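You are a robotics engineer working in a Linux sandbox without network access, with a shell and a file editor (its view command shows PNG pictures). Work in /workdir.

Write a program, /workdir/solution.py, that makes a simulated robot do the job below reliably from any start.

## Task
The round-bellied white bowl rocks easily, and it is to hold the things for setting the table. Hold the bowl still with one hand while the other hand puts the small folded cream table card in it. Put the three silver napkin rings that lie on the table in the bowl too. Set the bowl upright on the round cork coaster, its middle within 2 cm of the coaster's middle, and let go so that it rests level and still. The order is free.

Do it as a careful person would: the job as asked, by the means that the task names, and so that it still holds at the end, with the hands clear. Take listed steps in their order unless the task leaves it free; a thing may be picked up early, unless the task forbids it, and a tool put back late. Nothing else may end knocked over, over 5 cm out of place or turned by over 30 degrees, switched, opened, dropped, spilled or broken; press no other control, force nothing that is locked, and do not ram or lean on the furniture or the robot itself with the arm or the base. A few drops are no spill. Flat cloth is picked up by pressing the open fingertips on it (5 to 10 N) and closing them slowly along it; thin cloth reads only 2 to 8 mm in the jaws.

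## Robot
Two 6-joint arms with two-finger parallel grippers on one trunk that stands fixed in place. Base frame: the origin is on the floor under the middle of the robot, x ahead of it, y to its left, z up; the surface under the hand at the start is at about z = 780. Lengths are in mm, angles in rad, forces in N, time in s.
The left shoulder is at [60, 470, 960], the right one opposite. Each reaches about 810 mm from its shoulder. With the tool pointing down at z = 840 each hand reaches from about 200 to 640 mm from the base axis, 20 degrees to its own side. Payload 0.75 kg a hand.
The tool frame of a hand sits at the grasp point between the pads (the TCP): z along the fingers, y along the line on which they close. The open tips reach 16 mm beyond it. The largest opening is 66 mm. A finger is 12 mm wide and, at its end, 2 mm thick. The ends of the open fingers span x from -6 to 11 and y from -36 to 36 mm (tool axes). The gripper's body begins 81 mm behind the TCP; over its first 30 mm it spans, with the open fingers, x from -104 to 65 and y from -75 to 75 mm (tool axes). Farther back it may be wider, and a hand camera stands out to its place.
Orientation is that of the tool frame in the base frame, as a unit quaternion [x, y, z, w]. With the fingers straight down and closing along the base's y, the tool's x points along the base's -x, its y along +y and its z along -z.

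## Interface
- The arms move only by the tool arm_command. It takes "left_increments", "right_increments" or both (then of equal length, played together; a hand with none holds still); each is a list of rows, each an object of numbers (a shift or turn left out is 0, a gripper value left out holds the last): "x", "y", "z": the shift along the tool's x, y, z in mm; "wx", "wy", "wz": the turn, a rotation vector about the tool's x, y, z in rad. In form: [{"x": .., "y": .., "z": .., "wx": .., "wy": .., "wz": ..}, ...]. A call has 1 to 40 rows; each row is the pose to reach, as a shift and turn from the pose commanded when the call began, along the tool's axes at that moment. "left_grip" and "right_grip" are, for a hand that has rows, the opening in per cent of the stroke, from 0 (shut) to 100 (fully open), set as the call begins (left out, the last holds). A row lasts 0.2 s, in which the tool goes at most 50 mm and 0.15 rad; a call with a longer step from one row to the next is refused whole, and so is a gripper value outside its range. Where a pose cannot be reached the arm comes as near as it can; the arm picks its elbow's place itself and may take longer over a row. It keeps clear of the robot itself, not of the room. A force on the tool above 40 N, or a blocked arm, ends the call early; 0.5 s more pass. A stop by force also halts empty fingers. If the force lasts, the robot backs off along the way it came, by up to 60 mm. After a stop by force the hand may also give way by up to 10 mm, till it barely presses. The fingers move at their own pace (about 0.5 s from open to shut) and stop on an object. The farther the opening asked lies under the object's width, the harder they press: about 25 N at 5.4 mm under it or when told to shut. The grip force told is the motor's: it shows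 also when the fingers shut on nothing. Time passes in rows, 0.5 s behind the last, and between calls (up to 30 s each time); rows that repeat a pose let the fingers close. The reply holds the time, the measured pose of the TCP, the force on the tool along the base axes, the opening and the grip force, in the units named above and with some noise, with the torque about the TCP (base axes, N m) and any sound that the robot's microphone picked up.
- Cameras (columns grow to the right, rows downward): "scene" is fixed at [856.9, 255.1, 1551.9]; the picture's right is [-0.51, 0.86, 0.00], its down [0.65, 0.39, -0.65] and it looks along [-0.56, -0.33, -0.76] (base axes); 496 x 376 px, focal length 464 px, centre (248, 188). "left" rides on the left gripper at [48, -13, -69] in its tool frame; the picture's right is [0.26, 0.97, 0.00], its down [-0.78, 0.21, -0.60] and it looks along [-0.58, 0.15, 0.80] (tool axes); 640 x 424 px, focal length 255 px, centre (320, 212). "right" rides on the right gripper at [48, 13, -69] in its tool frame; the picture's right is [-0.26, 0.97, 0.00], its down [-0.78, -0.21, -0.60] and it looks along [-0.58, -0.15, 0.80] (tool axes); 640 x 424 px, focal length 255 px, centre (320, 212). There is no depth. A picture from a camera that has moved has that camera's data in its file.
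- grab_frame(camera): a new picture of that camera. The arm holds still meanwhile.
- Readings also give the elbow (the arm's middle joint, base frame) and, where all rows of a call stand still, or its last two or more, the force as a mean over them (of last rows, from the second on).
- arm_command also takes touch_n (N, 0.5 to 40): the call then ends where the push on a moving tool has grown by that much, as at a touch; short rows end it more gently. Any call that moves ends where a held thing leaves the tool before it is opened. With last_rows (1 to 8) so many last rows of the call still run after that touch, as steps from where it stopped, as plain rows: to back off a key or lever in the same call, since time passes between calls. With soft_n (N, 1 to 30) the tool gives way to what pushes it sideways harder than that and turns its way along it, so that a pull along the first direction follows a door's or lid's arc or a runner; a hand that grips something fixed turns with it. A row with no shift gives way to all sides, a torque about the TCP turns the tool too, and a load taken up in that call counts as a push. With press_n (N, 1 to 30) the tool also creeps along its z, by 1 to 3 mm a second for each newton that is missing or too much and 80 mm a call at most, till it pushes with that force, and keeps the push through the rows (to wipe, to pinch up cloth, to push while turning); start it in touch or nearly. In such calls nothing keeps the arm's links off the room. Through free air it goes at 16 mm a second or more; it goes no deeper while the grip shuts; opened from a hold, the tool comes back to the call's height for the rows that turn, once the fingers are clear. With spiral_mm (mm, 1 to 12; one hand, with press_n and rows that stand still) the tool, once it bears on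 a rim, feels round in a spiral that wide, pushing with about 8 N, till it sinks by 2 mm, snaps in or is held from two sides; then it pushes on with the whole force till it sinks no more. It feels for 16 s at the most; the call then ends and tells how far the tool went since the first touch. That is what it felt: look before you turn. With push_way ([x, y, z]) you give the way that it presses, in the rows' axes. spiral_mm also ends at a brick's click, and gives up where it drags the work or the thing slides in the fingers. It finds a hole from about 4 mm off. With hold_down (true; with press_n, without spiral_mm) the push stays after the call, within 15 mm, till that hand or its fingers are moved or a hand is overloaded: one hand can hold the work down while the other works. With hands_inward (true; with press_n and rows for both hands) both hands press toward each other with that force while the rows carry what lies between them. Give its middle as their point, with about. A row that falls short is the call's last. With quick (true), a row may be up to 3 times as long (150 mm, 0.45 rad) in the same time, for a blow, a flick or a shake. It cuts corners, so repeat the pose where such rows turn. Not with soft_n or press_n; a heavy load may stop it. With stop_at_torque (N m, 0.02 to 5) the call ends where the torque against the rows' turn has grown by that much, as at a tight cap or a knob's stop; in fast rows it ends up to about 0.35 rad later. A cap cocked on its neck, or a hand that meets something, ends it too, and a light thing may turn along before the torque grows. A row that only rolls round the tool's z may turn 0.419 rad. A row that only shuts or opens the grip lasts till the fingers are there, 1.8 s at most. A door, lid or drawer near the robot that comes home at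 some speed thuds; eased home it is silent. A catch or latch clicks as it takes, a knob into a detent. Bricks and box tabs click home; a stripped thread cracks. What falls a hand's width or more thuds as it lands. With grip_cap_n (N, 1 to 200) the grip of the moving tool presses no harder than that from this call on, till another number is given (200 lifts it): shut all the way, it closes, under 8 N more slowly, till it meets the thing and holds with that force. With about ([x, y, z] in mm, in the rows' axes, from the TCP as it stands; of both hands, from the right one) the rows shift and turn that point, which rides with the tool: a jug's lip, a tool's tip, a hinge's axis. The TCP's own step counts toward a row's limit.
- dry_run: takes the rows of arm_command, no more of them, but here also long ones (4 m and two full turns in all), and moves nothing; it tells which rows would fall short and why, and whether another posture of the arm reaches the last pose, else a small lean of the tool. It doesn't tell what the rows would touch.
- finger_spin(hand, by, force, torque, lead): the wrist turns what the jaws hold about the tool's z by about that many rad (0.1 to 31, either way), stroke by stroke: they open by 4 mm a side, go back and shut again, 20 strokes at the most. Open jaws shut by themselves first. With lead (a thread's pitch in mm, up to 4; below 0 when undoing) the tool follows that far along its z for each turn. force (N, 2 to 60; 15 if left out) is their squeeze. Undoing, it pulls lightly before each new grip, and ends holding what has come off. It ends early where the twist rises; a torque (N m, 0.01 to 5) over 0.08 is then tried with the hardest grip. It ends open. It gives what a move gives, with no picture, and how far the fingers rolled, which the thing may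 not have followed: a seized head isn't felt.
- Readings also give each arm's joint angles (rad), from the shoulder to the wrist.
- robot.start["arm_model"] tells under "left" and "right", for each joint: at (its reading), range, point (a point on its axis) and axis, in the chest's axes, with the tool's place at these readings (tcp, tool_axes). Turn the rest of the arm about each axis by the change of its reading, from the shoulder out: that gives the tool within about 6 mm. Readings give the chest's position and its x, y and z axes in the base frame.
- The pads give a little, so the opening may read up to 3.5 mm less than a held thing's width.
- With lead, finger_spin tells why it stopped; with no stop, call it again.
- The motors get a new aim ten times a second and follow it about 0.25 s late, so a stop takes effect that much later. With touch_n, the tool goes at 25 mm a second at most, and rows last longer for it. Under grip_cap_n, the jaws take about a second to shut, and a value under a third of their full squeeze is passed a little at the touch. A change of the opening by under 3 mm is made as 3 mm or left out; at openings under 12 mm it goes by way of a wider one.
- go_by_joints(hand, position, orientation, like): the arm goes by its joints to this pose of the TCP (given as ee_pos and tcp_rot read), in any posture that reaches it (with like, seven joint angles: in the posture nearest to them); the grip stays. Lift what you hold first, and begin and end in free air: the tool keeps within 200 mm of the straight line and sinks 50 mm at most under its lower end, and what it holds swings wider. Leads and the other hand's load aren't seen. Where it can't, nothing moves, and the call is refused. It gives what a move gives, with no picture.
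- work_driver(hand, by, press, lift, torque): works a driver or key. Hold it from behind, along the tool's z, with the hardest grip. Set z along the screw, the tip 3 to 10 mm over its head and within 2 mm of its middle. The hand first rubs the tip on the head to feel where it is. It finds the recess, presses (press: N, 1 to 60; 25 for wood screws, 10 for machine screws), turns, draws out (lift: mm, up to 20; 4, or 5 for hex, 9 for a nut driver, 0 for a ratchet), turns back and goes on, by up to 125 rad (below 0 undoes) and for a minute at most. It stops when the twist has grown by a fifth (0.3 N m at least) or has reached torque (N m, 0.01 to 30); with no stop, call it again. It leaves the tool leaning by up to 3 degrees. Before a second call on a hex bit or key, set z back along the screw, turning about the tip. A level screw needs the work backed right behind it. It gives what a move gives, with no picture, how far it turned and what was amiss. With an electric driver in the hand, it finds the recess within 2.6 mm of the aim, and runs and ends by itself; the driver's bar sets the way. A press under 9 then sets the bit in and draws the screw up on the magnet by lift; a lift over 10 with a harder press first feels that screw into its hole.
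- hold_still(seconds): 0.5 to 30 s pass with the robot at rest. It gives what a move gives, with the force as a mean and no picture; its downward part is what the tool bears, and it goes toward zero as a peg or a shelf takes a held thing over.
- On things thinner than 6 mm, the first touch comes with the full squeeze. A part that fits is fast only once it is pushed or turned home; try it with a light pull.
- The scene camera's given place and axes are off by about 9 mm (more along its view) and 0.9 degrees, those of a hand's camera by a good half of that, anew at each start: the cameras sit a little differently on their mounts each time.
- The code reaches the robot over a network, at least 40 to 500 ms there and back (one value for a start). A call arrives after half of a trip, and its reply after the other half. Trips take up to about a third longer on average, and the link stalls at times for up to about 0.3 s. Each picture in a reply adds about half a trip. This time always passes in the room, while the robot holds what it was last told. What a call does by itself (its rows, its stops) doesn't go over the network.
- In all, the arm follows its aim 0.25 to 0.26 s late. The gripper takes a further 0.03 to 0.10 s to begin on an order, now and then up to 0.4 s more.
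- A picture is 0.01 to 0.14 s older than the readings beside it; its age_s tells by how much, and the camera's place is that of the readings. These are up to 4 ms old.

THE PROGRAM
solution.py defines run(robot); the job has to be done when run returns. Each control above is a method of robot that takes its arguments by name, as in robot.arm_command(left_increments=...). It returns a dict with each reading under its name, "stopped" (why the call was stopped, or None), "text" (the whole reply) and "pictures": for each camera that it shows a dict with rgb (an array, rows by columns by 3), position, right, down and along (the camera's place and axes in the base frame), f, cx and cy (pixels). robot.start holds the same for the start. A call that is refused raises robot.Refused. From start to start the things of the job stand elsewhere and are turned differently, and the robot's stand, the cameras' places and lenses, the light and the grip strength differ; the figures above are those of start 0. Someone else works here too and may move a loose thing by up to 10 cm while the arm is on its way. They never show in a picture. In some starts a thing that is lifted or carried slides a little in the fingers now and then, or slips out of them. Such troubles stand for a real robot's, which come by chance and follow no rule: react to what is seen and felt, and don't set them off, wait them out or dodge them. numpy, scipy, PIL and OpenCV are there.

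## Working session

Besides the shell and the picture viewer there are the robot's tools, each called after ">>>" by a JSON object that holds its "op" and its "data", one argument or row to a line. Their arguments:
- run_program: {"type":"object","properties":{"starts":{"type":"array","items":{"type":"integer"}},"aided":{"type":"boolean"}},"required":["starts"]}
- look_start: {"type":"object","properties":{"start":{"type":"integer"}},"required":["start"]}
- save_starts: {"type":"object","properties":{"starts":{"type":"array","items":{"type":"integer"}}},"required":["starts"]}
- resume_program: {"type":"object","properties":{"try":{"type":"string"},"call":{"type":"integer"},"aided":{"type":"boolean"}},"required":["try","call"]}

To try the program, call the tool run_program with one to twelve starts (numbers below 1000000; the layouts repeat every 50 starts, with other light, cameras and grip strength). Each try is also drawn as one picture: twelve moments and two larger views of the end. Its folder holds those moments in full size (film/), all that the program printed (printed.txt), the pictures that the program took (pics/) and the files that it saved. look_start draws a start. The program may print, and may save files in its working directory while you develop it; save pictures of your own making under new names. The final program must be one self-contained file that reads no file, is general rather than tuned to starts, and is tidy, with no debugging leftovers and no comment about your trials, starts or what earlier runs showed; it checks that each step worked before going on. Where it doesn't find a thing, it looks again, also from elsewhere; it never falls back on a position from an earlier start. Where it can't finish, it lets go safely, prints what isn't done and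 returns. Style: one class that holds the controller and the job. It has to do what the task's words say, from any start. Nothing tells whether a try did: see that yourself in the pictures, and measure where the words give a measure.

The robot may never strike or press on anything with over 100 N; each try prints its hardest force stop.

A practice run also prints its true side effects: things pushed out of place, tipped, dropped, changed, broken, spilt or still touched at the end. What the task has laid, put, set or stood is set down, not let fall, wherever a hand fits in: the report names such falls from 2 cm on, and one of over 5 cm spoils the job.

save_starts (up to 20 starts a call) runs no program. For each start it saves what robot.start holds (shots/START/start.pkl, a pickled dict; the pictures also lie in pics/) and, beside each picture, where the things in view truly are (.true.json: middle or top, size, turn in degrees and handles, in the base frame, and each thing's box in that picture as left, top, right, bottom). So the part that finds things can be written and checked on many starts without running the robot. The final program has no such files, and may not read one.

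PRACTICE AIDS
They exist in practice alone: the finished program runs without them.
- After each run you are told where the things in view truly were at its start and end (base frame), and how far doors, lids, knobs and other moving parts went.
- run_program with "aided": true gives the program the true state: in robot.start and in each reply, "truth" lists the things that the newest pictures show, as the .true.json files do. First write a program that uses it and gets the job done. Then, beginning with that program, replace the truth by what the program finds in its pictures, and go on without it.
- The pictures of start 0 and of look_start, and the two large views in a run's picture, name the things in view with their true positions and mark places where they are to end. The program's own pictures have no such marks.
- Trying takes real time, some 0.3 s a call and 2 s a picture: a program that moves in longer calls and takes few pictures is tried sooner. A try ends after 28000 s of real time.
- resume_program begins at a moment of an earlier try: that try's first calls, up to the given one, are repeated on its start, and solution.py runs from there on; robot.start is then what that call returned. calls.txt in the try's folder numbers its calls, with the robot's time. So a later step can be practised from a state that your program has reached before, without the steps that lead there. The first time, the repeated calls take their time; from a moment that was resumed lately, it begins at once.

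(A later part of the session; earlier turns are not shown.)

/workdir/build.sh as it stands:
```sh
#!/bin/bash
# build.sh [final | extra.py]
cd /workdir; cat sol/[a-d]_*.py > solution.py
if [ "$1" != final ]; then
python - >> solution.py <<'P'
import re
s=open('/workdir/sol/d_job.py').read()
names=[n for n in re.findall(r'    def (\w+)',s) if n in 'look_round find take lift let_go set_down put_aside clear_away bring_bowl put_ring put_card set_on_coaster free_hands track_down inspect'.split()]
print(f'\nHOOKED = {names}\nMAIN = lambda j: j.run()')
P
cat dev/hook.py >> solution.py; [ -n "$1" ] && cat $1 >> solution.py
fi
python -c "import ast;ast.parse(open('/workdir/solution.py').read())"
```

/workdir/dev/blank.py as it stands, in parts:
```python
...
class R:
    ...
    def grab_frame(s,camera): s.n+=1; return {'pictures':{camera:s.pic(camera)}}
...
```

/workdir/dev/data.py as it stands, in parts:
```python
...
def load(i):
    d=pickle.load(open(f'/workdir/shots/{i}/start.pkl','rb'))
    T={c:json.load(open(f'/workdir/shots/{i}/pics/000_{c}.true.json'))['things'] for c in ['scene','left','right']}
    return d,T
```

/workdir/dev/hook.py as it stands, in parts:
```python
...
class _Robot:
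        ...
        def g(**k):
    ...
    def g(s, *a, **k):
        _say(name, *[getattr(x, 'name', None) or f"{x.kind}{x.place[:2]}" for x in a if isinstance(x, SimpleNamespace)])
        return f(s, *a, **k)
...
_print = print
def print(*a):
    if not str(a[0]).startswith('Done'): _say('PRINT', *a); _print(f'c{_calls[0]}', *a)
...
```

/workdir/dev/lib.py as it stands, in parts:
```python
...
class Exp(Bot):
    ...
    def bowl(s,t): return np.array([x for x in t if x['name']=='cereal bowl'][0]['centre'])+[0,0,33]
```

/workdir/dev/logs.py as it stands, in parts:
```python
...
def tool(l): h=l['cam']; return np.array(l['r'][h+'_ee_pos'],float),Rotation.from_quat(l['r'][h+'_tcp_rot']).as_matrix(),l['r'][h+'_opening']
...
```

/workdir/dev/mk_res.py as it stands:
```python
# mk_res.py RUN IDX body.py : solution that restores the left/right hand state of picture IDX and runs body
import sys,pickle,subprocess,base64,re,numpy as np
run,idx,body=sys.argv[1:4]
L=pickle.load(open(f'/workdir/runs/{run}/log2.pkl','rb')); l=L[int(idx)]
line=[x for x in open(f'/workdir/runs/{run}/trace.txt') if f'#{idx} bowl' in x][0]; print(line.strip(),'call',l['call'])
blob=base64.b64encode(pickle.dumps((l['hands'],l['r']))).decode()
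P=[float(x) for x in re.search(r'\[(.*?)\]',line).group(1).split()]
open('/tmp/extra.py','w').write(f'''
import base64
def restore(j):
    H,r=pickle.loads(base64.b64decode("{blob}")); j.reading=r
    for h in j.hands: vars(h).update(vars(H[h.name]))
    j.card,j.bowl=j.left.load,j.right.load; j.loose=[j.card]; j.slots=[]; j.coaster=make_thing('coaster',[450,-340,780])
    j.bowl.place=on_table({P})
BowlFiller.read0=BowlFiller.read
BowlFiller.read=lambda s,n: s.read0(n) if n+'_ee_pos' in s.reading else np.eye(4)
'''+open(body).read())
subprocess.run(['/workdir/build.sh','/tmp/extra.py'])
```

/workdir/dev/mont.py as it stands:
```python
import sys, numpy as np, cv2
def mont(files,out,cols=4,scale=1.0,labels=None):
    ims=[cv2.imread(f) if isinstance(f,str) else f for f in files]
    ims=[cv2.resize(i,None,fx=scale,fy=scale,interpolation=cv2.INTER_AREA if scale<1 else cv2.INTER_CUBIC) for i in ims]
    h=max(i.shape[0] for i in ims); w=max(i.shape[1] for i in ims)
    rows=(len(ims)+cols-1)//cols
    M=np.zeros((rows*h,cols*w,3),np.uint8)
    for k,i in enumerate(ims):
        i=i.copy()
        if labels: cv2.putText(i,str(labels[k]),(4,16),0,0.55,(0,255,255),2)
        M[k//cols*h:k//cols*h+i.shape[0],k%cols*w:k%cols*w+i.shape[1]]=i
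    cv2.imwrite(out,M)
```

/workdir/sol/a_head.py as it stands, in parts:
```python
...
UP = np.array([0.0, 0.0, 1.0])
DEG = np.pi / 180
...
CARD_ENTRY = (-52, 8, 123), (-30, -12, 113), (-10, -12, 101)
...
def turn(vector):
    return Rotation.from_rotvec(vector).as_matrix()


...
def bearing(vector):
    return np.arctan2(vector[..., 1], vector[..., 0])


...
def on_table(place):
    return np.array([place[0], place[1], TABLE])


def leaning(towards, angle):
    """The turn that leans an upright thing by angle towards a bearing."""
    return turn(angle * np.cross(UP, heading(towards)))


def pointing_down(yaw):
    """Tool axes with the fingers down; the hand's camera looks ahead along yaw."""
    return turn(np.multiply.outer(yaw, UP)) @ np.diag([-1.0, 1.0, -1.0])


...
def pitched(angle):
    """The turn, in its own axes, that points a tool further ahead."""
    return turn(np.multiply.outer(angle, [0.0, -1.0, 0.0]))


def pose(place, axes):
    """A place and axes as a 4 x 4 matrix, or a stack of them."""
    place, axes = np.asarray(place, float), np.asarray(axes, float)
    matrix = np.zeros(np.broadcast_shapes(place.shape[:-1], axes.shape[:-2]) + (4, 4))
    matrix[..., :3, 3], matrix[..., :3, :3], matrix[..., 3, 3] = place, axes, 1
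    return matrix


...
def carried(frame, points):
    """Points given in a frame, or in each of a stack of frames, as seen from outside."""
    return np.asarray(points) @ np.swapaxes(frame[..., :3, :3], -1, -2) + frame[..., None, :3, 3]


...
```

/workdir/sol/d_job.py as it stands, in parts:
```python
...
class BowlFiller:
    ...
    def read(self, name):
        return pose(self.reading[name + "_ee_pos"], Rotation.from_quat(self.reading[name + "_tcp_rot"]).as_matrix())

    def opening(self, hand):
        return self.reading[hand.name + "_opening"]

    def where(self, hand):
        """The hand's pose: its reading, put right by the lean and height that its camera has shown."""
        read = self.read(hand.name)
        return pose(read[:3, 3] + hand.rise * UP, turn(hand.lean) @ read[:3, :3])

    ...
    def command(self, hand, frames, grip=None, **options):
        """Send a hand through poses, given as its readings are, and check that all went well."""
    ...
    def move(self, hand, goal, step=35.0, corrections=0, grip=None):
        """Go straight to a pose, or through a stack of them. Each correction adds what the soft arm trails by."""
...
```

>>> {"op": "resume_program", "data": {
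  "try": "039_start113",
  "call": 124,
  "aided": true
}}

```text
start 113: the program ran to its end; ended at 190 s after 3 calls; force stops 0; side effects: bowl is still touched; tent card is still touched; picture: runs/040_start113/film.png
truly, at the start (base frame, mm): cereal bowl middle [460.0, -106.0, 814.0], turned 32.0 degrees; table card middle [259.0, 84.0, 808.0], turned 79.0 degrees; bowl top [460.0, -106.0, 788.0], turned 32.0 degrees; napkin ring middle [340.0, 47.0, 794.0], turned 112.0 degrees; napkin ring middle [387.0, 157.0, 794.0], turned -59.0 degrees; napkin ring middle [486.0, 156.0, 794.0], turned -101.0 degrees; coaster top [440.0, -339.0, 786.0], turned 51.0 degrees; coaster middle [440.0, -339.0, 783.0], turned 51.0 degrees
truly, at the end (base frame, mm): cereal bowl middle [377.0, -23.0, 814.0], turned 24.0 degrees; table card middle [342.0, 49.0, 884.0], turned 115.0 degrees; bowl top [377.0, -23.0, 788.0], turned 24.0 degrees; napkin ring middle [393.0, 9.0, 822.0], turned 31.0 degrees; napkin ring middle [365.0, -26.0, 802.0], turned 2.0 degrees; napkin ring middle [409.0, -38.0, 820.0], turned -97.0 degrees; coaster top [440.0, -339.0, 786.0], turned 51.0 degrees; coaster middle [440.0, -339.0, 783.0], turned 51.0 degrees; glue-stained coverless book middle [741.0, -110.0, 860.0], turned 0.0 degrees; tall coverless book middle [743.0, -78.0, 864.0], turned 0.0 degrees; short pale coverless book middle [743.0, -49.0, 854.0], turned 0.0 degrees; thin coverless book middle [743.0, -139.0, 865.0], turned 0.0 degrees; short tan coverless book middle [742.0, -16.0, 853.0], turned 0.0 degrees; brown carved bookend middle [746.0, -273.0, 878.0], turned 0.0 degrees; dark carved bookend middle [739.0, 124.0, 878.0], turned -180.0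 degrees
held 20.8
held 20.8
held 20.8
```

```bash
cd /workdir && cat > dev/x_res.py <<'P'
def MAIN(s):
    restore(s); hand=s.left; side=bearing(s.bowl.axes[:,0])
    middle=carried(np.linalg.inv(hand.grasp),[27.5*UP])[0]
    axes=leaning(side+np.pi/2,50*DEG)@pointing_down(side)@pitched(20*DEG)
    at=lambda p: pose(s.bowl.place+np.array(p)@turn(side*UP).T-axes@middle,axes)
    got=[]; cmd=s.command; s.command=lambda h,f,g=None: got.append(f)
    _print('trail',turn(-side*UP)@(hand.aim[:3,3]-s.read('left')[:3,3]))
    s.move(hand,at(CARD_ENTRY),16,1); s.command=cmd; F=got[0]
    def st(tag):
        T=s.robot.grab_frame(camera='scene')['truth']; s.robot.grab_frame(camera='right'); g=lambda n:[t for t in T if t['name']==n][0]
        est=turn(-side*UP)@(carried(s.where(hand),[middle])[0]-s.bowl.place)
        _print(tag,'true',turn(-side*UP)@(np.array(g('table card')['centre'])-on_table(g('cereal bowl')['centre'])),g('table card')['tilt'],round(g('table card')['yaw']-side/DEG),'est',est,s.opening(hand))
    st(0)
    for a,b in((0,5),(5,7),(7,8),(8,9),(9,10)):
        try: s.command(hand,F[a:b])
        except RuntimeError as e: _print(e)
        st(b)
P
python dev/mk_res.py 039_start113 39 dev/x_res.py >/dev/null
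```

```text
(no output)
```

>>> {"op": "resume_program", "data": {
  "try": "039_start113",
  "call": 124,
  "aided": true
}}

```text
start 113: the program ran to its end; ended at 191 s after 17 calls; force stops 0; side effects: bowl is still touched; tent card was dropped, not set down; table card was let fall 6 cm into its place; picture: runs/041_start113/film.png
truly, at the start (base frame, mm): cereal bowl middle [460.0, -106.0, 814.0], turned 32.0 degrees; table card middle [259.0, 84.0, 808.0], turned 79.0 degrees; bowl top [460.0, -106.0, 788.0], turned 32.0 degrees; napkin ring middle [340.0, 47.0, 794.0], turned 112.0 degrees; napkin ring middle [387.0, 157.0, 794.0], turned -59.0 degrees; napkin ring middle [486.0, 156.0, 794.0], turned -101.0 degrees; coaster top [440.0, -339.0, 786.0], turned 51.0 degrees; coaster middle [440.0, -339.0, 783.0], turned 51.0 degrees
truly, at the end (base frame, mm): cereal bowl middle [377.0, -23.0, 814.0], turned 24.0 degrees; table card middle [345.0, -38.0, 850.0], turned 153.0 degrees; bowl top [377.0, -23.0, 788.0], turned 24.0 degrees; napkin ring middle [393.0, 9.0, 822.0], turned 31.0 degrees; napkin ring middle [365.0, -26.0, 802.0], turned 2.0 degrees; napkin ring middle [409.0, -38.0, 820.0], turned -97.0 degrees; coaster top [440.0, -339.0, 786.0], turned 51.0 degrees; coaster middle [440.0, -339.0, 783.0], turned 51.0 degrees; glue-stained coverless book middle [741.0, -110.0, 860.0], turned 0.0 degrees; tall coverless book middle [743.0, -78.0, 864.0], turned 0.0 degrees; short pale coverless book middle [743.0, -49.0, 854.0], turned 0.0 degrees; thin coverless book middle [743.0, -139.0, 865.0], turned 0.0 degrees; short tan coverless book middle [742.0, -16.0, 853.0], turned 0.0 degrees; brown carved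 bookend middle [746.0, -273.0, 878.0], turned 0.0 degrees; dark carved bookend middle [739.0, 124.0, 878.0], turned -180.0 degrees
trail [ 1. -0. 14.]
0 true [-94.  81. 111.] 50 183 est [-89.  80. 104.] 20.8
5 true [-63.  23. 127.] 49 184 est [-59.  21. 119.] 20.8
7 true [-48.  -1. 130.] 49 183 est [-43.  -2. 122.] 20.8
8 true [-35. -10. 135.] 48 184 est [-31. -11. 127.] 20.8
9 true [-26. -10. 131.] 48 185 est [-22. -12. 122.] 20.8
the card slipped out of the left hand
10 true [  3. -35.  70.] 64 221 est [-10. -11. 117.] 8.1
```

```bash
cd /workdir
cat > dev/t22.py <<'P'
exec(open('/workdir/dev/logs.py').read())
import collections
np.set_printoptions(precision=0,suppress=True,linewidth=200)
S=collections.defaultdict(list)
for d in sorted(sum((glob.glob('/workdir/runs/'+g) for g in sys.argv[1:]),[])):
    L=pickle.load(open(d+'/log2.pkl','rb')); k=0
    for l in L:
        if l['cam']=='scene': continue
        h=l['hands'][l['cam']]
        if h.load is None or h.load.kind not in('card','ring'): k=0; continue
        k+=1; p,R,o=tool(l); u=bearing(p-h.shoulder)
        S[h.load.kind,l['cam'],k].append(turn(-u*UP)@(p-h.aim[:3,3]))
for k in sorted(S):
    a=np.array(S[k]); print(k,len(a),'u',np.percentile(a[:,0],[0,10,50,90,100]),'v',np.percentile(a[:,1],[0,10,50,90,100]),'z',np.percentile(a[:,2],[0,10,50,90,100]))
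P
python dev/t22.py '027_*' '028_*' '036_*'; echo; python dev/t22.py '039_*'
```

```text
('card', 'left', 1) 30 u [-4. -3. -2. -2. -1.] v [0. 0. 1. 2. 2.] z [-1.  1.  3.  4.  4.]
('card', 'left', 2) 30 u [-3. -3. -2.  0.  1.] v [-0.  0.  1.  3.  3.] z [-2.  0.  3.  4.  6.]
('card', 'left', 3) 30 u [-4. -3. -2. -1. -0.] v [-1.  0.  1.  2.  3.] z [-2.  0.  3.  4.  5.]
('ring', 'left', 1) 84 u [-3. -0.  1.  2.  3.] v [-1.  0.  1.  2.  4.] z [-15.  -8.   6.   8.   9.]
('ring', 'left', 2) 84 u [-2. -1.  1.  2.  3.] v [-2. -1.  1.  3.  4.] z [-18.  -3.   5.   8.  10.]
('ring', 'right', 1) 5 u [-1. -0.  0.  2.  2.] v [-2. -2. -2. -1. -1.] z [-13. -12. -11.   6.   7.]
('ring', 'right', 2) 5 u [-1. -1.  1.  2.  2.] v [-3. -3. -1.  1.  1.] z [-16. -16.   2.   5.   6.]

('card', 'left', 1) 8 u [-2. -1. -0.  0.  1.] v [-1. -1. -1. -1. -0.] z [2. 2. 3. 4. 5.]
('card', 'left', 2) 8 u [-1. -1. -1.  1.  2.] v [1. 1. 2. 2. 2.] z [-14. -13.   3.   4.   5.]
('ring', 'left', 1) 23 u [-6. -5. -2.  0.  1.] v [-0.  1.  1.  3.  3.] z [-22. -17. -10.   3.   6.]
('ring', 'left', 2) 23 u [-1.  1.  1.  2.  3.] v [-2. -1.  1.  2.  2.] z [ 5.  6.  7.  8. 10.]
('ring', 'right', 1) 1 u [2. 2. 2. 2. 2.] v [-2. -2. -2. -2. -2.] z [-10. -10. -10. -10. -10.]
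('ring', 'right', 2) 1 u [1. 1. 1. 1. 1.] v [-1. -1. -1. -1. -1.] z [7. 7. 7. 7. 7.]
```

```bash
cd /workdir; ls; wc -l sol/*.py; cat build.sh; cat sol/a_head.py
```

```text
build.sh
dev
pics
runs
shots
sol
sol_v1
sol_v2
sol_v3
sol_v4
solution.py
start0
  152 sol/a_head.py
  103 sol/b_shapes.py
  260 sol/c_vision.py
  692 sol/d_job.py
 1207 total
#!/bin/bash
# build.sh [final | extra.py]
cd /workdir; cat sol/[a-d]_*.py > solution.py
if [ "$1" != final ]; then
python - >> solution.py <<'P'
import re
s=open('/workdir/sol/d_job.py').read()
names=[n for n in re.findall(r'    def (\w+)',s) if n in 'look_round find take lift let_go set_down put_aside clear_away bring_bowl put_ring put_card set_on_coaster free_hands track_down inspect'.split()]
print(f'\nHOOKED = {names}\nMAIN = lambda j: j.run()')
P
cat dev/hook.py >> solution.py; [ -n "$1" ] && cat $1 >> solution.py
fi
python -c "import ast;ast.parse(open('/workdir/solution.py').read())"
"""Fill the white bowl with three napkin rings and the table card, and set it on the coaster.

Lengths are in mm and angles in rad. The scene camera tells roughly where things are; each grasp
and set-down is aimed by fitting the thing's outline in the picture of the hand that does it.
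"""
from types import SimpleNamespace

import cv2
import numpy as np
from scipy.spatial.transform import Rotation

UP = np.array([0.0, 0.0, 1.0])
DEG = np.pi / 180
TABLE = 780.0
SHOULDER = {"left": np.array([60.0, 470.0, 960.0]), "right": np.array([60.0, -470.0, 960.0])}
ARM, WRIST = 606.0, 200.0  # from the shoulder to the wrist's centre when stretched, and on to the TCP
PAD_X, TIP_Z = 2.5, 16.0  # middle of the pads and end of the fingers, in the tool frame

# A thing's place is the middle of its foot.
RING_RADIUS, RING_HEIGHT = 23.0, 28.0
CARD_LENGTH, CARD_WIDTH, CARD_HEIGHT = 90.0, 46.0, 55.0
LEAVES = np.array([[0, 1, 2, 3], [0, 1, 4, 5]])  # of the card, as indices of its corners
BOWL_RADIUS, BOWL_HEIGHT = 75.0, 68.0
BOWL_PROFILE = (32, 0), (57, 20), (68, 40), (75, 68)  # radius and height
COASTER_RADIUS, COASTER_HEIGHT = 50.0, 6.0
PLATFORM_EDGE, PLATFORM_TOP = 195.0, 855.0  # the robot's stand
DECOR_EDGE, DECOR_TOP = 640.0, 990.0  # tall things stand along the back of the table
TABLE_CORNERS = (205.0, -580.0), (700.0, 480.0)  # where things are looked for

NEAR_REACH, EASY_REACH, FULL_REACH = 330.0, 560.0, 588.0  # of the wrist, from the shoulder
ROLL_LIMIT = 2.4
LEAST_BEND, MOST_BEND = 0.29, 2.1  # of the wrist, which can't pass through straight
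SAG = 16.0  # how far a hand may hang under its command
CENTRED = 13.0  # how far off the coaster's middle the bowl may seem to be
MOST_STEPS, MOST_SETBACKS = 45, 8

# Per kind of thing: the grip's opening on the way in and to let go (per cent), what it reads when
# it holds (mm), and the lift for carrying.
HANDLING = {
    "ring": SimpleNamespace(wide=100, loose=80, holding=(36, 50), lift=35),
    "lying ring": SimpleNamespace(wide=100, loose=95, holding=(23, 57), lift=35),
    "card": SimpleNamespace(wide=70, loose=55, holding=(9, 34), lift=35),
    "lying card": SimpleNamespace(wide=58, loose=35, holding=(-2, 28), lift=35),
    "bowl": SimpleNamespace(wide=55, loose=42, holding=(1.8, 17), lift=42),
}
LIP_OPENING, LIP_SLIDE = 5.0, 20.0  # a grip that reads less has only the bowl's lip, so much farther out
# The least quality of a fit: in a search, and at the very place where the thing is expected.
CONVINCING = {"ring": 0.56, "card": 0.52, "bowl": 0.5, "coaster": 0.5}
PLAUSIBLE = {"ring": 0.45, "card": 0.38, "bowl": 0.3, "coaster": 0.45}
LYING_DOUBT = {"ring": 0.3, "card": 0.05}  # how much better than standing a thing must fit to count as lying
# One ring stands on the bowl's floor; two lean on the opposite wall, which leaves a hollow for the
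# card. Bearing from the held side of the bowl, the ring's middle, its inward lean and the slack in that.
RING_SLOTS = (SimpleNamespace(side=-90 * DEG, radius=11, height=25, lean=0.0, slack=19 * DEG),
              SimpleNamespace(side=40 * DEG, radius=35, height=45, lean=22 * DEG, slack=12 * DEG),
              SimpleNamespace(side=136 * DEG, radius=35, height=45, lean=22 * DEG, slack=12 * DEG))
# The card's way in under the holding hand, from the bowl's foot: towards that hand, across and up.
CARD_LOOKS = (-108, 102, 120), (-88, 80, 123)
CARD_ENTRY = (-52, 8, 123), (-30, -12, 113), (-10, -12, 101)
CARD_REST = (0, -12, 76)


# ---------------------------------------------------------------- geometry

def turn(vector):
    return Rotation.from_rotvec(vector).as_matrix()


def turn_of(matrix):
    return Rotation.from_matrix(matrix).as_rotvec()


def heading(angle):
    return np.stack([np.cos(angle), np.sin(angle), 0.0 * angle], -1)


def bearing(vector):
    return np.arctan2(vector[..., 1], vector[..., 0])


def wrap(angle):
    return (angle + np.pi) % (2 * np.pi) - np.pi


def apart(a, b):
    """Distance between places as seen from above."""
    return np.linalg.norm((np.asarray(a) - b)[..., :2], axis=-1)


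def on_table(place):
    return np.array([place[0], place[1], TABLE])


def leaning(towards, angle):
    """The turn that leans an upright thing by angle towards a bearing."""
    return turn(angle * np.cross(UP, heading(towards)))


def pointing_down(yaw):
    """Tool axes with the fingers down; the hand's camera looks ahead along yaw."""
    return turn(np.multiply.outer(yaw, UP)) @ np.diag([-1.0, 1.0, -1.0])


def lean_and_yaw(axes):
    """Split tool axes into a level turn and the yaw of pointing_down."""
    across = np.cross(-UP, axes[..., 2])
    lean = across / np.sinc(np.arccos(np.clip(-axes[..., 2:, 2], -1, 1)) / np.pi)
    return lean, bearing(-(turn(-lean) @ axes)[..., 0])


def pitched(angle):
    """The turn, in its own axes, that points a tool further ahead."""
    return turn(np.multiply.outer(angle, [0.0, -1.0, 0.0]))


def pose(place, axes):
    """A place and axes as a 4 x 4 matrix, or a stack of them."""
    place, axes = np.asarray(place, float), np.asarray(axes, float)
    matrix = np.zeros(np.broadcast_shapes(place.shape[:-1], axes.shape[:-2]) + (4, 4))
    matrix[..., :3, 3], matrix[..., :3, :3], matrix[..., 3, 3] = place, axes, 1
    return matrix


def shifted(frame, by):
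    return pose(frame[..., :3, 3] + by, frame[..., :3, :3])


def backed(frame, by):
    """A tool pose drawn back along the fingers."""
    return shifted(frame, -by * frame[..., :3, 2])


def carried(frame, points):
    """Points given in a frame, or in each of a stack of frames, as seen from outside."""
    return np.asarray(points) @ np.swapaxes(frame[..., :3, :3], -1, -2) + frame[..., None, :3, 3]


def grid(xs, ys, zs):
    return np.stack(np.meshgrid(xs, ys, zs, indexing="ij"), -1).reshape(-1, 3).astype(float)


def patch(centre, reach, step, heights=(0,)):
    """Places on a grid round centre."""
    span = np.arange(-(reach // step), reach // step + 1) * step
    offsets = grid(span, span, heights)
    return centre + offsets[apart(offsets, 0) <= reach]


def circle(radius, height, count=72):
    """Points and tangents of a level circle."""
    angles = np.arange(count) * 2 * np.pi / count
    cos, sin, zero = np.cos(angles), np.sin(angles), np.zeros(count)
    return np.c_[radius * cos, radius * sin, zero + height], np.c_[-sin, cos, zero]
```

```bash
cd /workdir; sed -n 1,420p sol/d_job.py
```

```text
# ---------------------------------------------------------------- the robot and the job

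class BowlFiller:
    """Runs both arms and does the job. A step that doesn't work out raises RuntimeError."""

    def __init__(self, robot):
        self.robot, self.reading = robot, robot.start
        self.left, self.right = self.hands = [
            SimpleNamespace(name=name, shoulder=shoulder, aim=self.read(name), lean=np.zeros(3), rise=0.0,
                            mount=(np.zeros(3), np.eye(3)), load=None, grasp=None, width=0.0, view=None)
            for name, shoulder in SHOULDER.items()]
        self.bowl = self.coaster = self.card = self.station = self.scene = None
        self.loose = []  # rings and card that are not in the bowl yet
        self.lost = []  # those that are nowhere to be seen
        self.slots = list(RING_SLOTS)  # those still free
        self.placed = self.finished = False  # the bowl was set on the coaster, and seen to stand there
        self.setbacks = 0  # mishaps since the last step that worked
        self.random = np.random.default_rng(0)

    # ------------------------------------------------------------ moving

    def read(self, name):
        return pose(self.reading[name + "_ee_pos"], Rotation.from_quat(self.reading[name + "_tcp_rot"]).as_matrix())

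    def opening(self, hand):
        return self.reading[hand.name + "_opening"]

    def where(self, hand):
        """The hand's pose: its reading, put right by the lean and height that its camera has shown."""
        read = self.read(hand.name)
        return pose(read[:3, 3] + hand.rise * UP, turn(hand.lean) @ read[:3, :3])

    def roll(self, hand, frames):
        """How far tool poses are turned from the arm's own plane."""
        return wrap(lean_and_yaw(frames[..., :3, :3])[1] - bearing(frames[..., :3, 3] - hand.shoulder))

    def stretch(self, hand, frames):
        return np.linalg.norm(backed(frames, WRIST)[..., :3, 3] - hand.shoulder, axis=-1)

    def bend(self, hand, frames):
        """The angle by which the fingers point below the forearm."""
        wrist = backed(frames, WRIST)[..., :3, 3] - hand.shoulder
        forearm = (np.arctan2(wrist[..., 2], apart(wrist, 0))
                   - np.arccos(np.minimum(self.stretch(hand, frames) / ARM, 1)))
        fingers = frames[..., :3, 2]
        return wrap(forearm - np.arctan2(fingers[..., 2], (fingers * heading(bearing(wrist))).sum(-1)))

    def way(self, hand, start, end, step=35.0, angle=0.1):
        """Poses from start to end that don't wind up the wrist."""
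        ends = np.array([start, end])
        leans = lean_and_yaw(ends[:, :3, :3])[0]
        yaws = bearing(ends[:, :3, 3] - hand.shoulder) + self.roll(hand, ends)
        swing = np.hypot(np.linalg.norm(leans[1] - leans[0]), yaws[1] - yaws[0])
        count = int(max(np.linalg.norm(end[:3, 3] - start[:3, 3]) / step, swing / angle)) + 1
        places, leans, yaws = (np.linspace(a, b, count + 1)[1:] for a, b in (ends[:, :3, 3], leans, yaws))
        return pose(places, turn(leans) @ pointing_down(yaws))

    def command(self, hand, frames, grip=None, **options):
        """Send a hand through poses, given as its readings are, and check that all went well."""
        if grip is not None:
            options[hand.name + "_grip"] = grip
        for first in range(0, len(frames), 40):
            part = frames[first:first + 40]
            options[hand.name + "_increments"] = [
                dict(zip(("x", "y", "z", "wx", "wy", "wz"), map(float, (*step[:3, 3], *turn_of(step[:3, :3])))))
                for step in np.linalg.inv(hand.aim) @ part]
            self.reading = self.robot.arm_command(**options)
            hand.aim = part[-1]
            trouble = self.reading["stopped"] or ("out of reach" if "out of reach" in self.reading["text"] else None)
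            if trouble:
                hand.aim = self.read(hand.name)
            for each in self.hands:
                if each.load is not None:
                    self.check_load(each, each is hand and "left the tool" in str(trouble))
            if trouble:
                raise RuntimeError(f"the {hand.name} hand stopped: {trouble}")

    def check_load(self, hand, gone):
        """Notice a load that has left the fingers, or a bowl that has slid until they hold only its lip."""
        thing, gone = hand.load, gone or not self.holds(hand)
        slid = thing is self.bowl and self.opening(hand) < LIP_OPENING <= hand.width
        hand.width = self.opening(hand)
        if gone or slid:
            below = self.where(hand) @ np.linalg.inv(hand.grasp)
            thing.place, thing.axes, thing.sure = on_table(below[:3, 3]), turn(bearing(below[:3, 0]) * UP), False
            thing.may_lie = thing is not self.bowl
            hand.load, hand.grasp = None if gone else thing, backed(hand.grasp, LIP_SLIDE)
            raise RuntimeError(f"the {thing.kind} {'slipped out of' if gone else 'slid in'} the {hand.name} hand")

    def move(self, hand, goal, step=35.0, corrections=0, grip=None):
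        """Go straight to a pose, or through a stack of them. Each correction adds what the soft arm trails by."""
        goals = pose(goal[..., :3, 3] - hand.rise * UP, turn(-hand.lean) @ goal[..., :3, :3]).reshape(-1, 4, 4)
        pace = (min(step, 25), 0.08) if hand.load is not None else (step, 0.11)
        for attempt in range(max(corrections, 1)):
            aims, read = goals[-1:] if attempt else goals, self.read(hand.name)
            if attempt and np.linalg.norm(read[:3, 3] - goals[-1, :3, 3]) < 2.5:
                break
            if corrections:
                trail = np.clip(hand.aim[:3, 3] - read[:3, 3], -25, 25)
                aims = pose(aims[:, :3, 3] + trail, hand.aim[:3, :3] @ read[:3, :3].T @ aims[:, :3, :3])
            wrists = backed(aims, WRIST)[:, :3, 3] - hand.shoulder
            aims = shifted(aims, wrists * np.minimum((ARM - 9) / self.stretch(hand, aims) - 1, 0)[:, None])
            legs = [self.way(hand, start, end, *pace) for start, end in zip([hand.aim, *aims], aims)]
            self.command(hand, np.concatenate([*legs, aims[-1:]]), grip)

    def set_grip(self, hand, grip, force=200):
        """Open or shut the fingers, and stand still until they are there."""
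        self.command(hand, np.array([hand.aim] * 5), grip, grip_cap_n=force)

    def holds(self, hand):
        low, high = handling(hand.load).holding
        return low < self.opening(hand) < high

    # ------------------------------------------------------------ planning

    def obstacles(self, but=()):
        return [thing for thing in (self.bowl, self.coaster, *self.loose) if not any(thing is other for other in but)]

    def room(self, hand, frames, opening, but=()):
        """The clearance of a hand and its load in each of the poses."""
        shape = hand_points(opening)
        points = carried(frames, shape)
        x, y, z = np.moveaxis(points, -1, 0)
        back = max([DECOR_EDGE] + [thing.place[0] + 45 for thing in self.loose])
        gaps = [z[:, shape[:, 2] < -20] - TABLE, np.maximum(x - PLATFORM_EDGE, z - PLATFORM_TOP),
                np.maximum(back - x, z - DECOR_TOP)]
        if hand.load is not None:
            points = np.hstack([points, carried(frames @ np.linalg.inv(hand.grasp), body(hand.load))])
        gaps += [gap(thing, points) for thing in self.obstacles([*but, hand.load])]
        return np.hstack(gaps).min(1)

    def strain(self, hand, frames, opening, but=()):
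        """What speaks against each of the poses and the way into it; infinite where it can't be done."""
        stretch, roll = self.stretch(hand, frames), abs(self.roll(hand, frames))
        able = ((stretch < FULL_REACH) & (roll < ROLL_LIMIT) & (self.bend(hand, frames) > LEAST_BEND)
                & (self.bend(hand, backed(frames, 115)) < MOST_BEND))
        strain = np.full(len(frames), np.inf)
        if able.any():
            room = np.min([self.room(hand, backed(frames[able], by), opening, but) for by in (0, 35, 75)], 0)
            strain[able] = np.where(room > 2, 2.0 * np.maximum(25 - room, 0), np.inf)
        strain += self.random.uniform(0, 6 * self.setbacks, len(frames))  # after a mishap, try another way
        return strain + 0.6 * np.maximum(stretch - EASY_REACH, 0) + 0.08 * roll / DEG

    def within_reach(self, hand, target, anchor, axes):
        """The pose that puts anchor (tool frame) on target, leaning no more than the reach demands."""
        outward = bearing(target - hand.shoulder)
        for angle in np.arange(0, 50, 2) * DEG:
            leant = leaning(outward, -angle) @ axes
            frame = pose(target - leant @ anchor, leant)
            if self.stretch(hand, frame) < EASY_REACH + 5:
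                break
        return frame

    def at_height(self, hand, frame, height):
        """A pose lifted to a height, and drawn in as far as the reach demands."""
        frame = shifted(frame, (height - frame[2, 3]) * UP)
        inward = -heading(bearing(frame[:3, 3] - hand.shoulder))
        return shifted(frame, max(self.stretch(hand, frame) - FULL_REACH + 8, 0) * inward)

    def travel(self, hand, goal, grip=None):
        """Go up, across at the lowest clear height, and down to a pose."""
        start = self.where(hand)
        needed = 10 if hand.load is not None else 25
        lowest = min(start[2, 3], goal[2, 3])
        for height in np.arange(lowest, 1060, 15):
            high = [self.at_height(hand, frame, max(height, frame[2, 3])) for frame in (start, goal)]
            frames = shifted(self.way(hand, *high, 15.0), -SAG * UP)
            if self.room(hand, frames, self.opening(hand) if grip is None else 66).min() > needed:
                break
        if high[0][2, 3] > start[2, 3] + 3:
            self.move(hand, high[0])
        self.move(hand, high[1], grip=grip)
        if high[1][2, 3] > goal[2, 3] + 3:
            self.move(hand, goal)

    def park(self, hand):
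        place = np.array([290, 0.9 * hand.shoulder[1], 1000])
        if np.linalg.norm(self.where(hand)[:3, 3] - place) > 40:
            self.travel(hand, pose(place, pointing_down(bearing(place - hand.shoulder))))

    def make_way_for(self, hand):
        for other in self.hands:
            if other is not hand and other.load is None:
                self.park(other)

    # ------------------------------------------------------------ looking

    def picture(self, camera):
        return self.robot.grab_frame(camera=camera)["pictures"][camera]

    def calibrate(self, hand):
        """Find how the camera really sits on the hand from where it sees the fingertips."""
        view, tool = make_view(self.picture(hand.name)), self.read(hand.name)
        outline = [part @ tool[:3, :3].T for part in finger_outline(self.opening(hand))]
        places = patch(tool[:3, 3], 14, 1, np.arange(-16, 17, 2))
        best = places[rate(view, outline, finger_edge, places).argmax()]
        fit = refine(view, outline, finger_edge, best, best, [6, 6, 6, 0.008, 0.008, 0.008])
        if fit.quality < 0.7:
            return False
        shift = tool[:3, 3] + fit.turn.T @ (view.place - fit.place) - view.place
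        hand.mount = view.axes.T @ shift, view.axes.T @ fit.turn.T @ view.axes
        return True

    def hand_view(self, hand):
        """A picture from a hand, with its fingers and its load blanked out."""
        view, tool = make_view(self.picture(hand.name)), self.where(hand)
        view.place, view.axes = view.place + view.axes @ hand.mount[0] + hand.rise * UP, view.axes @ hand.mount[1]
        self.tilt_view(view, tool[:3, 3], hand.lean)
        for side in (-1, 1):
            mask(view, carried(tool, finger_points(self.opening(hand), side)))
        view.table = table_colour(view)
        if hand.load is not None:
            for part in card_corners(hand.load.lying)[LEAVES] if hand.load is self.card else [body(hand.load)]:
                mask(view, carried(tool @ np.linalg.inv(hand.grasp), part), 4)
        hand.view = view
        return view

    @staticmethod
    def tilt_view(view, pivot, lean):
        view.place, view.axes = pivot + turn(lean) @ (view.place - pivot), turn(lean) @ view.axes

    def adopt(self, hand, view, thing, fit):
        """Take over a fit. Things stand level on the table, so any tilt or height in it is the hand's."""
        lean, tcp = np.cross(fit.axes[:, 2], UP), self.where(hand)[:3, 3]
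        place = tcp + turn(lean) @ (fit.place - tcp)
        rise = thing.place[2] - place[2]
        self.tilt_view(view, tcp, lean)
        view.place = view.place + rise * UP
        hand.lean, hand.rise = hand.lean + lean, hand.rise + rise
        thing.place, thing.axes = place + rise * UP, turn(bearing(fit.axes[:, 0]) * UP)

    def spot(self, view, thing, reach, spin, least, guess=None):
        """A convincing fit of a thing near its place, not on top of another thing, or None."""
        others = [other for other in self.obstacles([thing, self.coaster, self.left.load]) if other.sure]

        def allowed(places):
            inside = (places[:, :2] > TABLE_CORNERS[0]) & (places[:, :2] < TABLE_CORNERS[1])
            free = [gap(other, places) > 10 for other in others if thing.kind != "coaster"]
            return np.all([inside.all(1), *free], 0)

        fit = seek(view, guess or thing, reach, spin, allowed)
        bar = (PLAUSIBLE if thing.sure and reach <= 40 else CONVINCING)[thing.kind]
        return fit if fit and fit.quality > bar and fit.seen > least and allowed(fit.place[None])[0] else None

    def sight(self, hand, thing, reach):
        """Look whether a thing is within reach of where it should be, and note its exact place."""
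        view = self.hand_view(hand)
        spin = 10 * DEG * (thing.kind == "card")
        fit = self.spot(view, thing, reach, spin, 0.4 if thing.kind in ("ring", "card") else 0.18)
        if fit is not None:
            self.adopt(hand, view, thing, fit)
        return fit is not None

    def check(self, hand, thing, reach):
        """Sight a thing, or give up the step."""
        if not self.sight(hand, thing, reach):
            thing.sure = False
            raise RuntimeError(f"the {thing.kind} is not where it was")

    def scene_places(self, kind, count):
        """Where the scene camera shows things of a kind, the likeliest first, with their scores."""
        view = self.scene
        (x0, y0), (x1, y1) = TABLE_CORNERS
        step = 2.5 if kind == "ring" else 4
        places = grid(np.arange(x0, x1, step), np.arange(y0, y1, step), [TABLE])
        if kind in ("ring", "card"):
            places = places[apart(places, self.bowl.place) > BOWL_RADIUS + 15]
        if kind == "card":
            places = places[paper_near(view, places)]
            if not len(places):
                return []
            outlines = [card_outline(view, np.array([380, 80, TABLE]), card_corners(False) @ turn(yaw * UP).T, 5)
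                        for yaw in np.arange(0, 180, 10) * DEG]
            scores = np.max([rate(view, outline, card_edge, places) for outline in outlines], 0)
        else:
            outline, edge = {"bowl": (circle(BOWL_RADIUS, BOWL_HEIGHT - 2, 48), bowl_edge),
                             "coaster": (circle(COASTER_RADIUS, COASTER_HEIGHT, 36), coaster_edge),
                             "ring": (circle(RING_RADIUS - 1.5, RING_HEIGHT, 20), far_ring_edge)}[kind]
            scores = rate(view, outline, edge, places)
        return [(places[i], scores[i]) for i in peaks(places, scores, count, 36 if kind == "ring" else 70)]

    def scene_view(self, picture=None):
        """Take over a picture of the scene camera, or a new one with the arms out of the way."""
        if picture is None:
            for hand in self.hands:
                self.park(hand)
            picture = self.picture("scene")
        self.scene = make_view(picture)
        self.scene.table = table_colour(self.scene)

    def hand_for(self, place):
        return min(self.hands, key=lambda hand: apart(place, hand.shoulder))

    def look_round(self, thing, place, twist=0.0):
        """Search for a thing from above a place; other things in view are noted too."""
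        hand = {"bowl": self.right, "coaster": self.right, "card": self.left}.get(thing.kind, self.hand_for(place))
        if apart(place, hand.shoulder) > 720 or hand.load is not None:
            hand = self.hand_for(place)
        self.make_way_for(hand)
        axes = pointing_down(bearing(place - hand.shoulder) + twist)
        self.travel(hand, self.within_reach(hand, place + 25 * UP, [-40, 0, 185], axes), grip=100)
        view = self.hand_view(hand)
        fits = []
        for lying in (False, True) if thing.may_lie else (False,):
            spin = (np.pi if lying else np.pi / 2) * (thing.kind == "card")
            guess = make_thing(thing.kind, place, bearing(thing.axes[:, 0]), lying)
            near = thing.kind == "ring" and self.spot(view, thing, 50, spin, 0.5, guess)  # rings look alike
            fit = near or self.spot(view, thing, 135, spin, 0.5, guess)
            if fit is not None:
                fits.append((fit.quality - (LYING_DOUBT[thing.kind] if lying else 0), lying, fit))
        if not fits:
            return False
        _, thing.lying, fit = max(fits, key=lambda entry: entry[0])
        self.adopt(hand, view, thing, fit)
        thing.sure = True
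        for other in self.obstacles():
            if not other.sure and apart(other.place, place) < 200:
                fit = self.spot(view, other, 45, np.pi / 2 * (other.kind == "card"), 0.85)
                if fit is not None:
                    self.adopt(hand, view, other, fit)
                    other.sure = True
        return True

    def find(self, thing):
        """Look for a thing at its last place, then where the scene camera suggests, then all over."""
        last = thing.place
        if self.look_round(thing, last) or self.look_round(thing, last, 70 * DEG):
            return True
        self.scene_view()
        known = [other for other in self.obstacles([thing]) if other.sure]
        hints = [place for place, _ in self.scene_places(thing.kind, 5)
                 if all(apart(place, other.place) > 50 for other in known)]
        sweep = grid([320, 500], np.arange(-420, 421, 168), [TABLE])
        sweep = sweep[np.argsort(apart(sweep, last))]
        return any(self.look_round(thing, place) for place in [*hints[:3], *sweep])

    def survey(self):
        """Find everything roughly in the scene camera's first picture."""
        self.scene_view(self.robot.start["pictures"]["scene"])

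        def things(kind, count):  # the search for one that doesn't show begins in the middle of the table
            places = [place for place, _ in self.scene_places(kind, count)]
            places += [on_table(np.mean(TABLE_CORNERS, 0))] * (count - len(places))
            return [make_thing(kind, place) for place in places]

        (self.bowl,) = things("bowl", 1)
        (self.coaster,), (self.card,) = things("coaster", 1), things("card", 1)
        self.loose = things("ring", 3) + [self.card]

    # ------------------------------------------------------------ handling

    def ring_drop(self, hand, grasp):
        """The best free slot for a ring in this grasp: the slot, the tool's axes and the lean that is amiss."""
        pitch, options = np.arcsin(-grasp[2, 0]), []
        for slot in self.slots[:1] if len(self.slots) == len(RING_SLOTS) else self.slots:
            side = slot.side + bearing(self.bowl.axes[:, 0])
            inward = abs(wrap(side - bearing(self.bowl.place - hand.shoulder))) > 80 * DEG
            wanted = pitch - slot.lean if inward else pitch + slot.lean
            used = np.clip(wanted, 0, slot.lean)
            options.append((slot, pointing_down(side + np.pi * inward) @ pitched(used), abs(wanted - used)))
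        return min(options, key=lambda option: option[2])

    def best_grip(self, thing):
        """The hand, the pose in the thing's frame and the strain of the easiest way to take a thing."""
        frames, dislike = grips(thing)
        if thing is self.bowl and len(self.slots) < len(RING_SLOTS):  # keep away from the leaning rings
            sides = bearing(frames[:, :3, 3]) / DEG
            dislike = np.where((sides < 5) & (sides > -155), abs(sides), np.inf)
        options = []
        for hand in {"bowl": [self.right], "card": [self.left]}.get(thing.kind, self.hands):
            costs = dislike + self.strain(hand, frame_of(thing) @ frames, handling(thing).wide * 0.66, [thing])
            for i in np.flatnonzero(np.isfinite(costs)) if thing.kind == "ring" else ():
                slot, _, amiss = self.ring_drop(hand, frames[i])
                costs[i] += 0.5 * min(amiss, slot.slack) / DEG + 25 * (amiss > slot.slack)
            options.append((hand, frames[costs.argmin()], costs.min()))
        return min(options, key=lambda option: option[2])

    def take(self, thing):
        """Close in on a thing, looking on the way, and grip it."""
        hand, grasp, strain = self.best_grip(thing)
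        if not np.isfinite(strain):
            thing.sure = False
            raise RuntimeError(f"no hand can get at the {thing.kind}")
        self.make_way_for(hand)
        self.travel(hand, backed(frame_of(thing) @ grasp, 115), grip=handling(thing).wide)
        self.move(hand, backed(frame_of(thing) @ grasp, 80))
        self.check(hand, thing, 35)
        self.move(hand, backed(frame_of(thing) @ grasp, 35), 15, 1)
        self.check(hand, thing, 15)
        self.move(hand, frame_of(thing) @ grasp, 10, 2)
        self.set_grip(hand, 0, 3 if thing.kind == "card" else 200)
        grasp = np.linalg.inv(frame_of(thing)) @ self.where(hand)
        if thing.kind != "bowl" and not thing.lying:  # the fingers have centred it
            grasp = shifted(grasp, -grasp[:3, 1] * (grasp[:3, 1] @ (grasp[:3, 3] - 25 * UP)))
        hand.load, hand.grasp, hand.width = thing, grasp, self.opening(hand)
        if not self.holds(hand):
            hand.load, thing.sure = None, False
            raise RuntimeError(f"the {hand.name} hand missed the {thing.kind}")
        return hand

    def lift(self, hand):
        self.move(hand, shifted(self.where(hand), handling(hand.load).lift * UP), 12)

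    def let_go(self, hand, retreat):
        thing, hand.load = hand.load, None
        self.set_grip(hand, handling(thing).loose)
        self.move(hand, shifted(self.where(hand), retreat), 15)

    def set_down(self, hand, frame):
        """Carry the load low to a frame on the table and rest it there, still holding."""
        thing, goal = hand.load, frame @ hand.grasp
        if apart(goal[:3, 3], self.where(hand)[:3, 3]) > 12:
            self.travel(hand, shifted(goal, handling(thing).lift * UP))
        self.move(hand, shifted(goal, 15 * UP), 10)
        self.move(hand, shifted(goal, -2 * UP), 6, 2)
        thing.place, thing.axes = frame[:3, 3], frame[:3, :3]

    def withdraw(self, hand):
```

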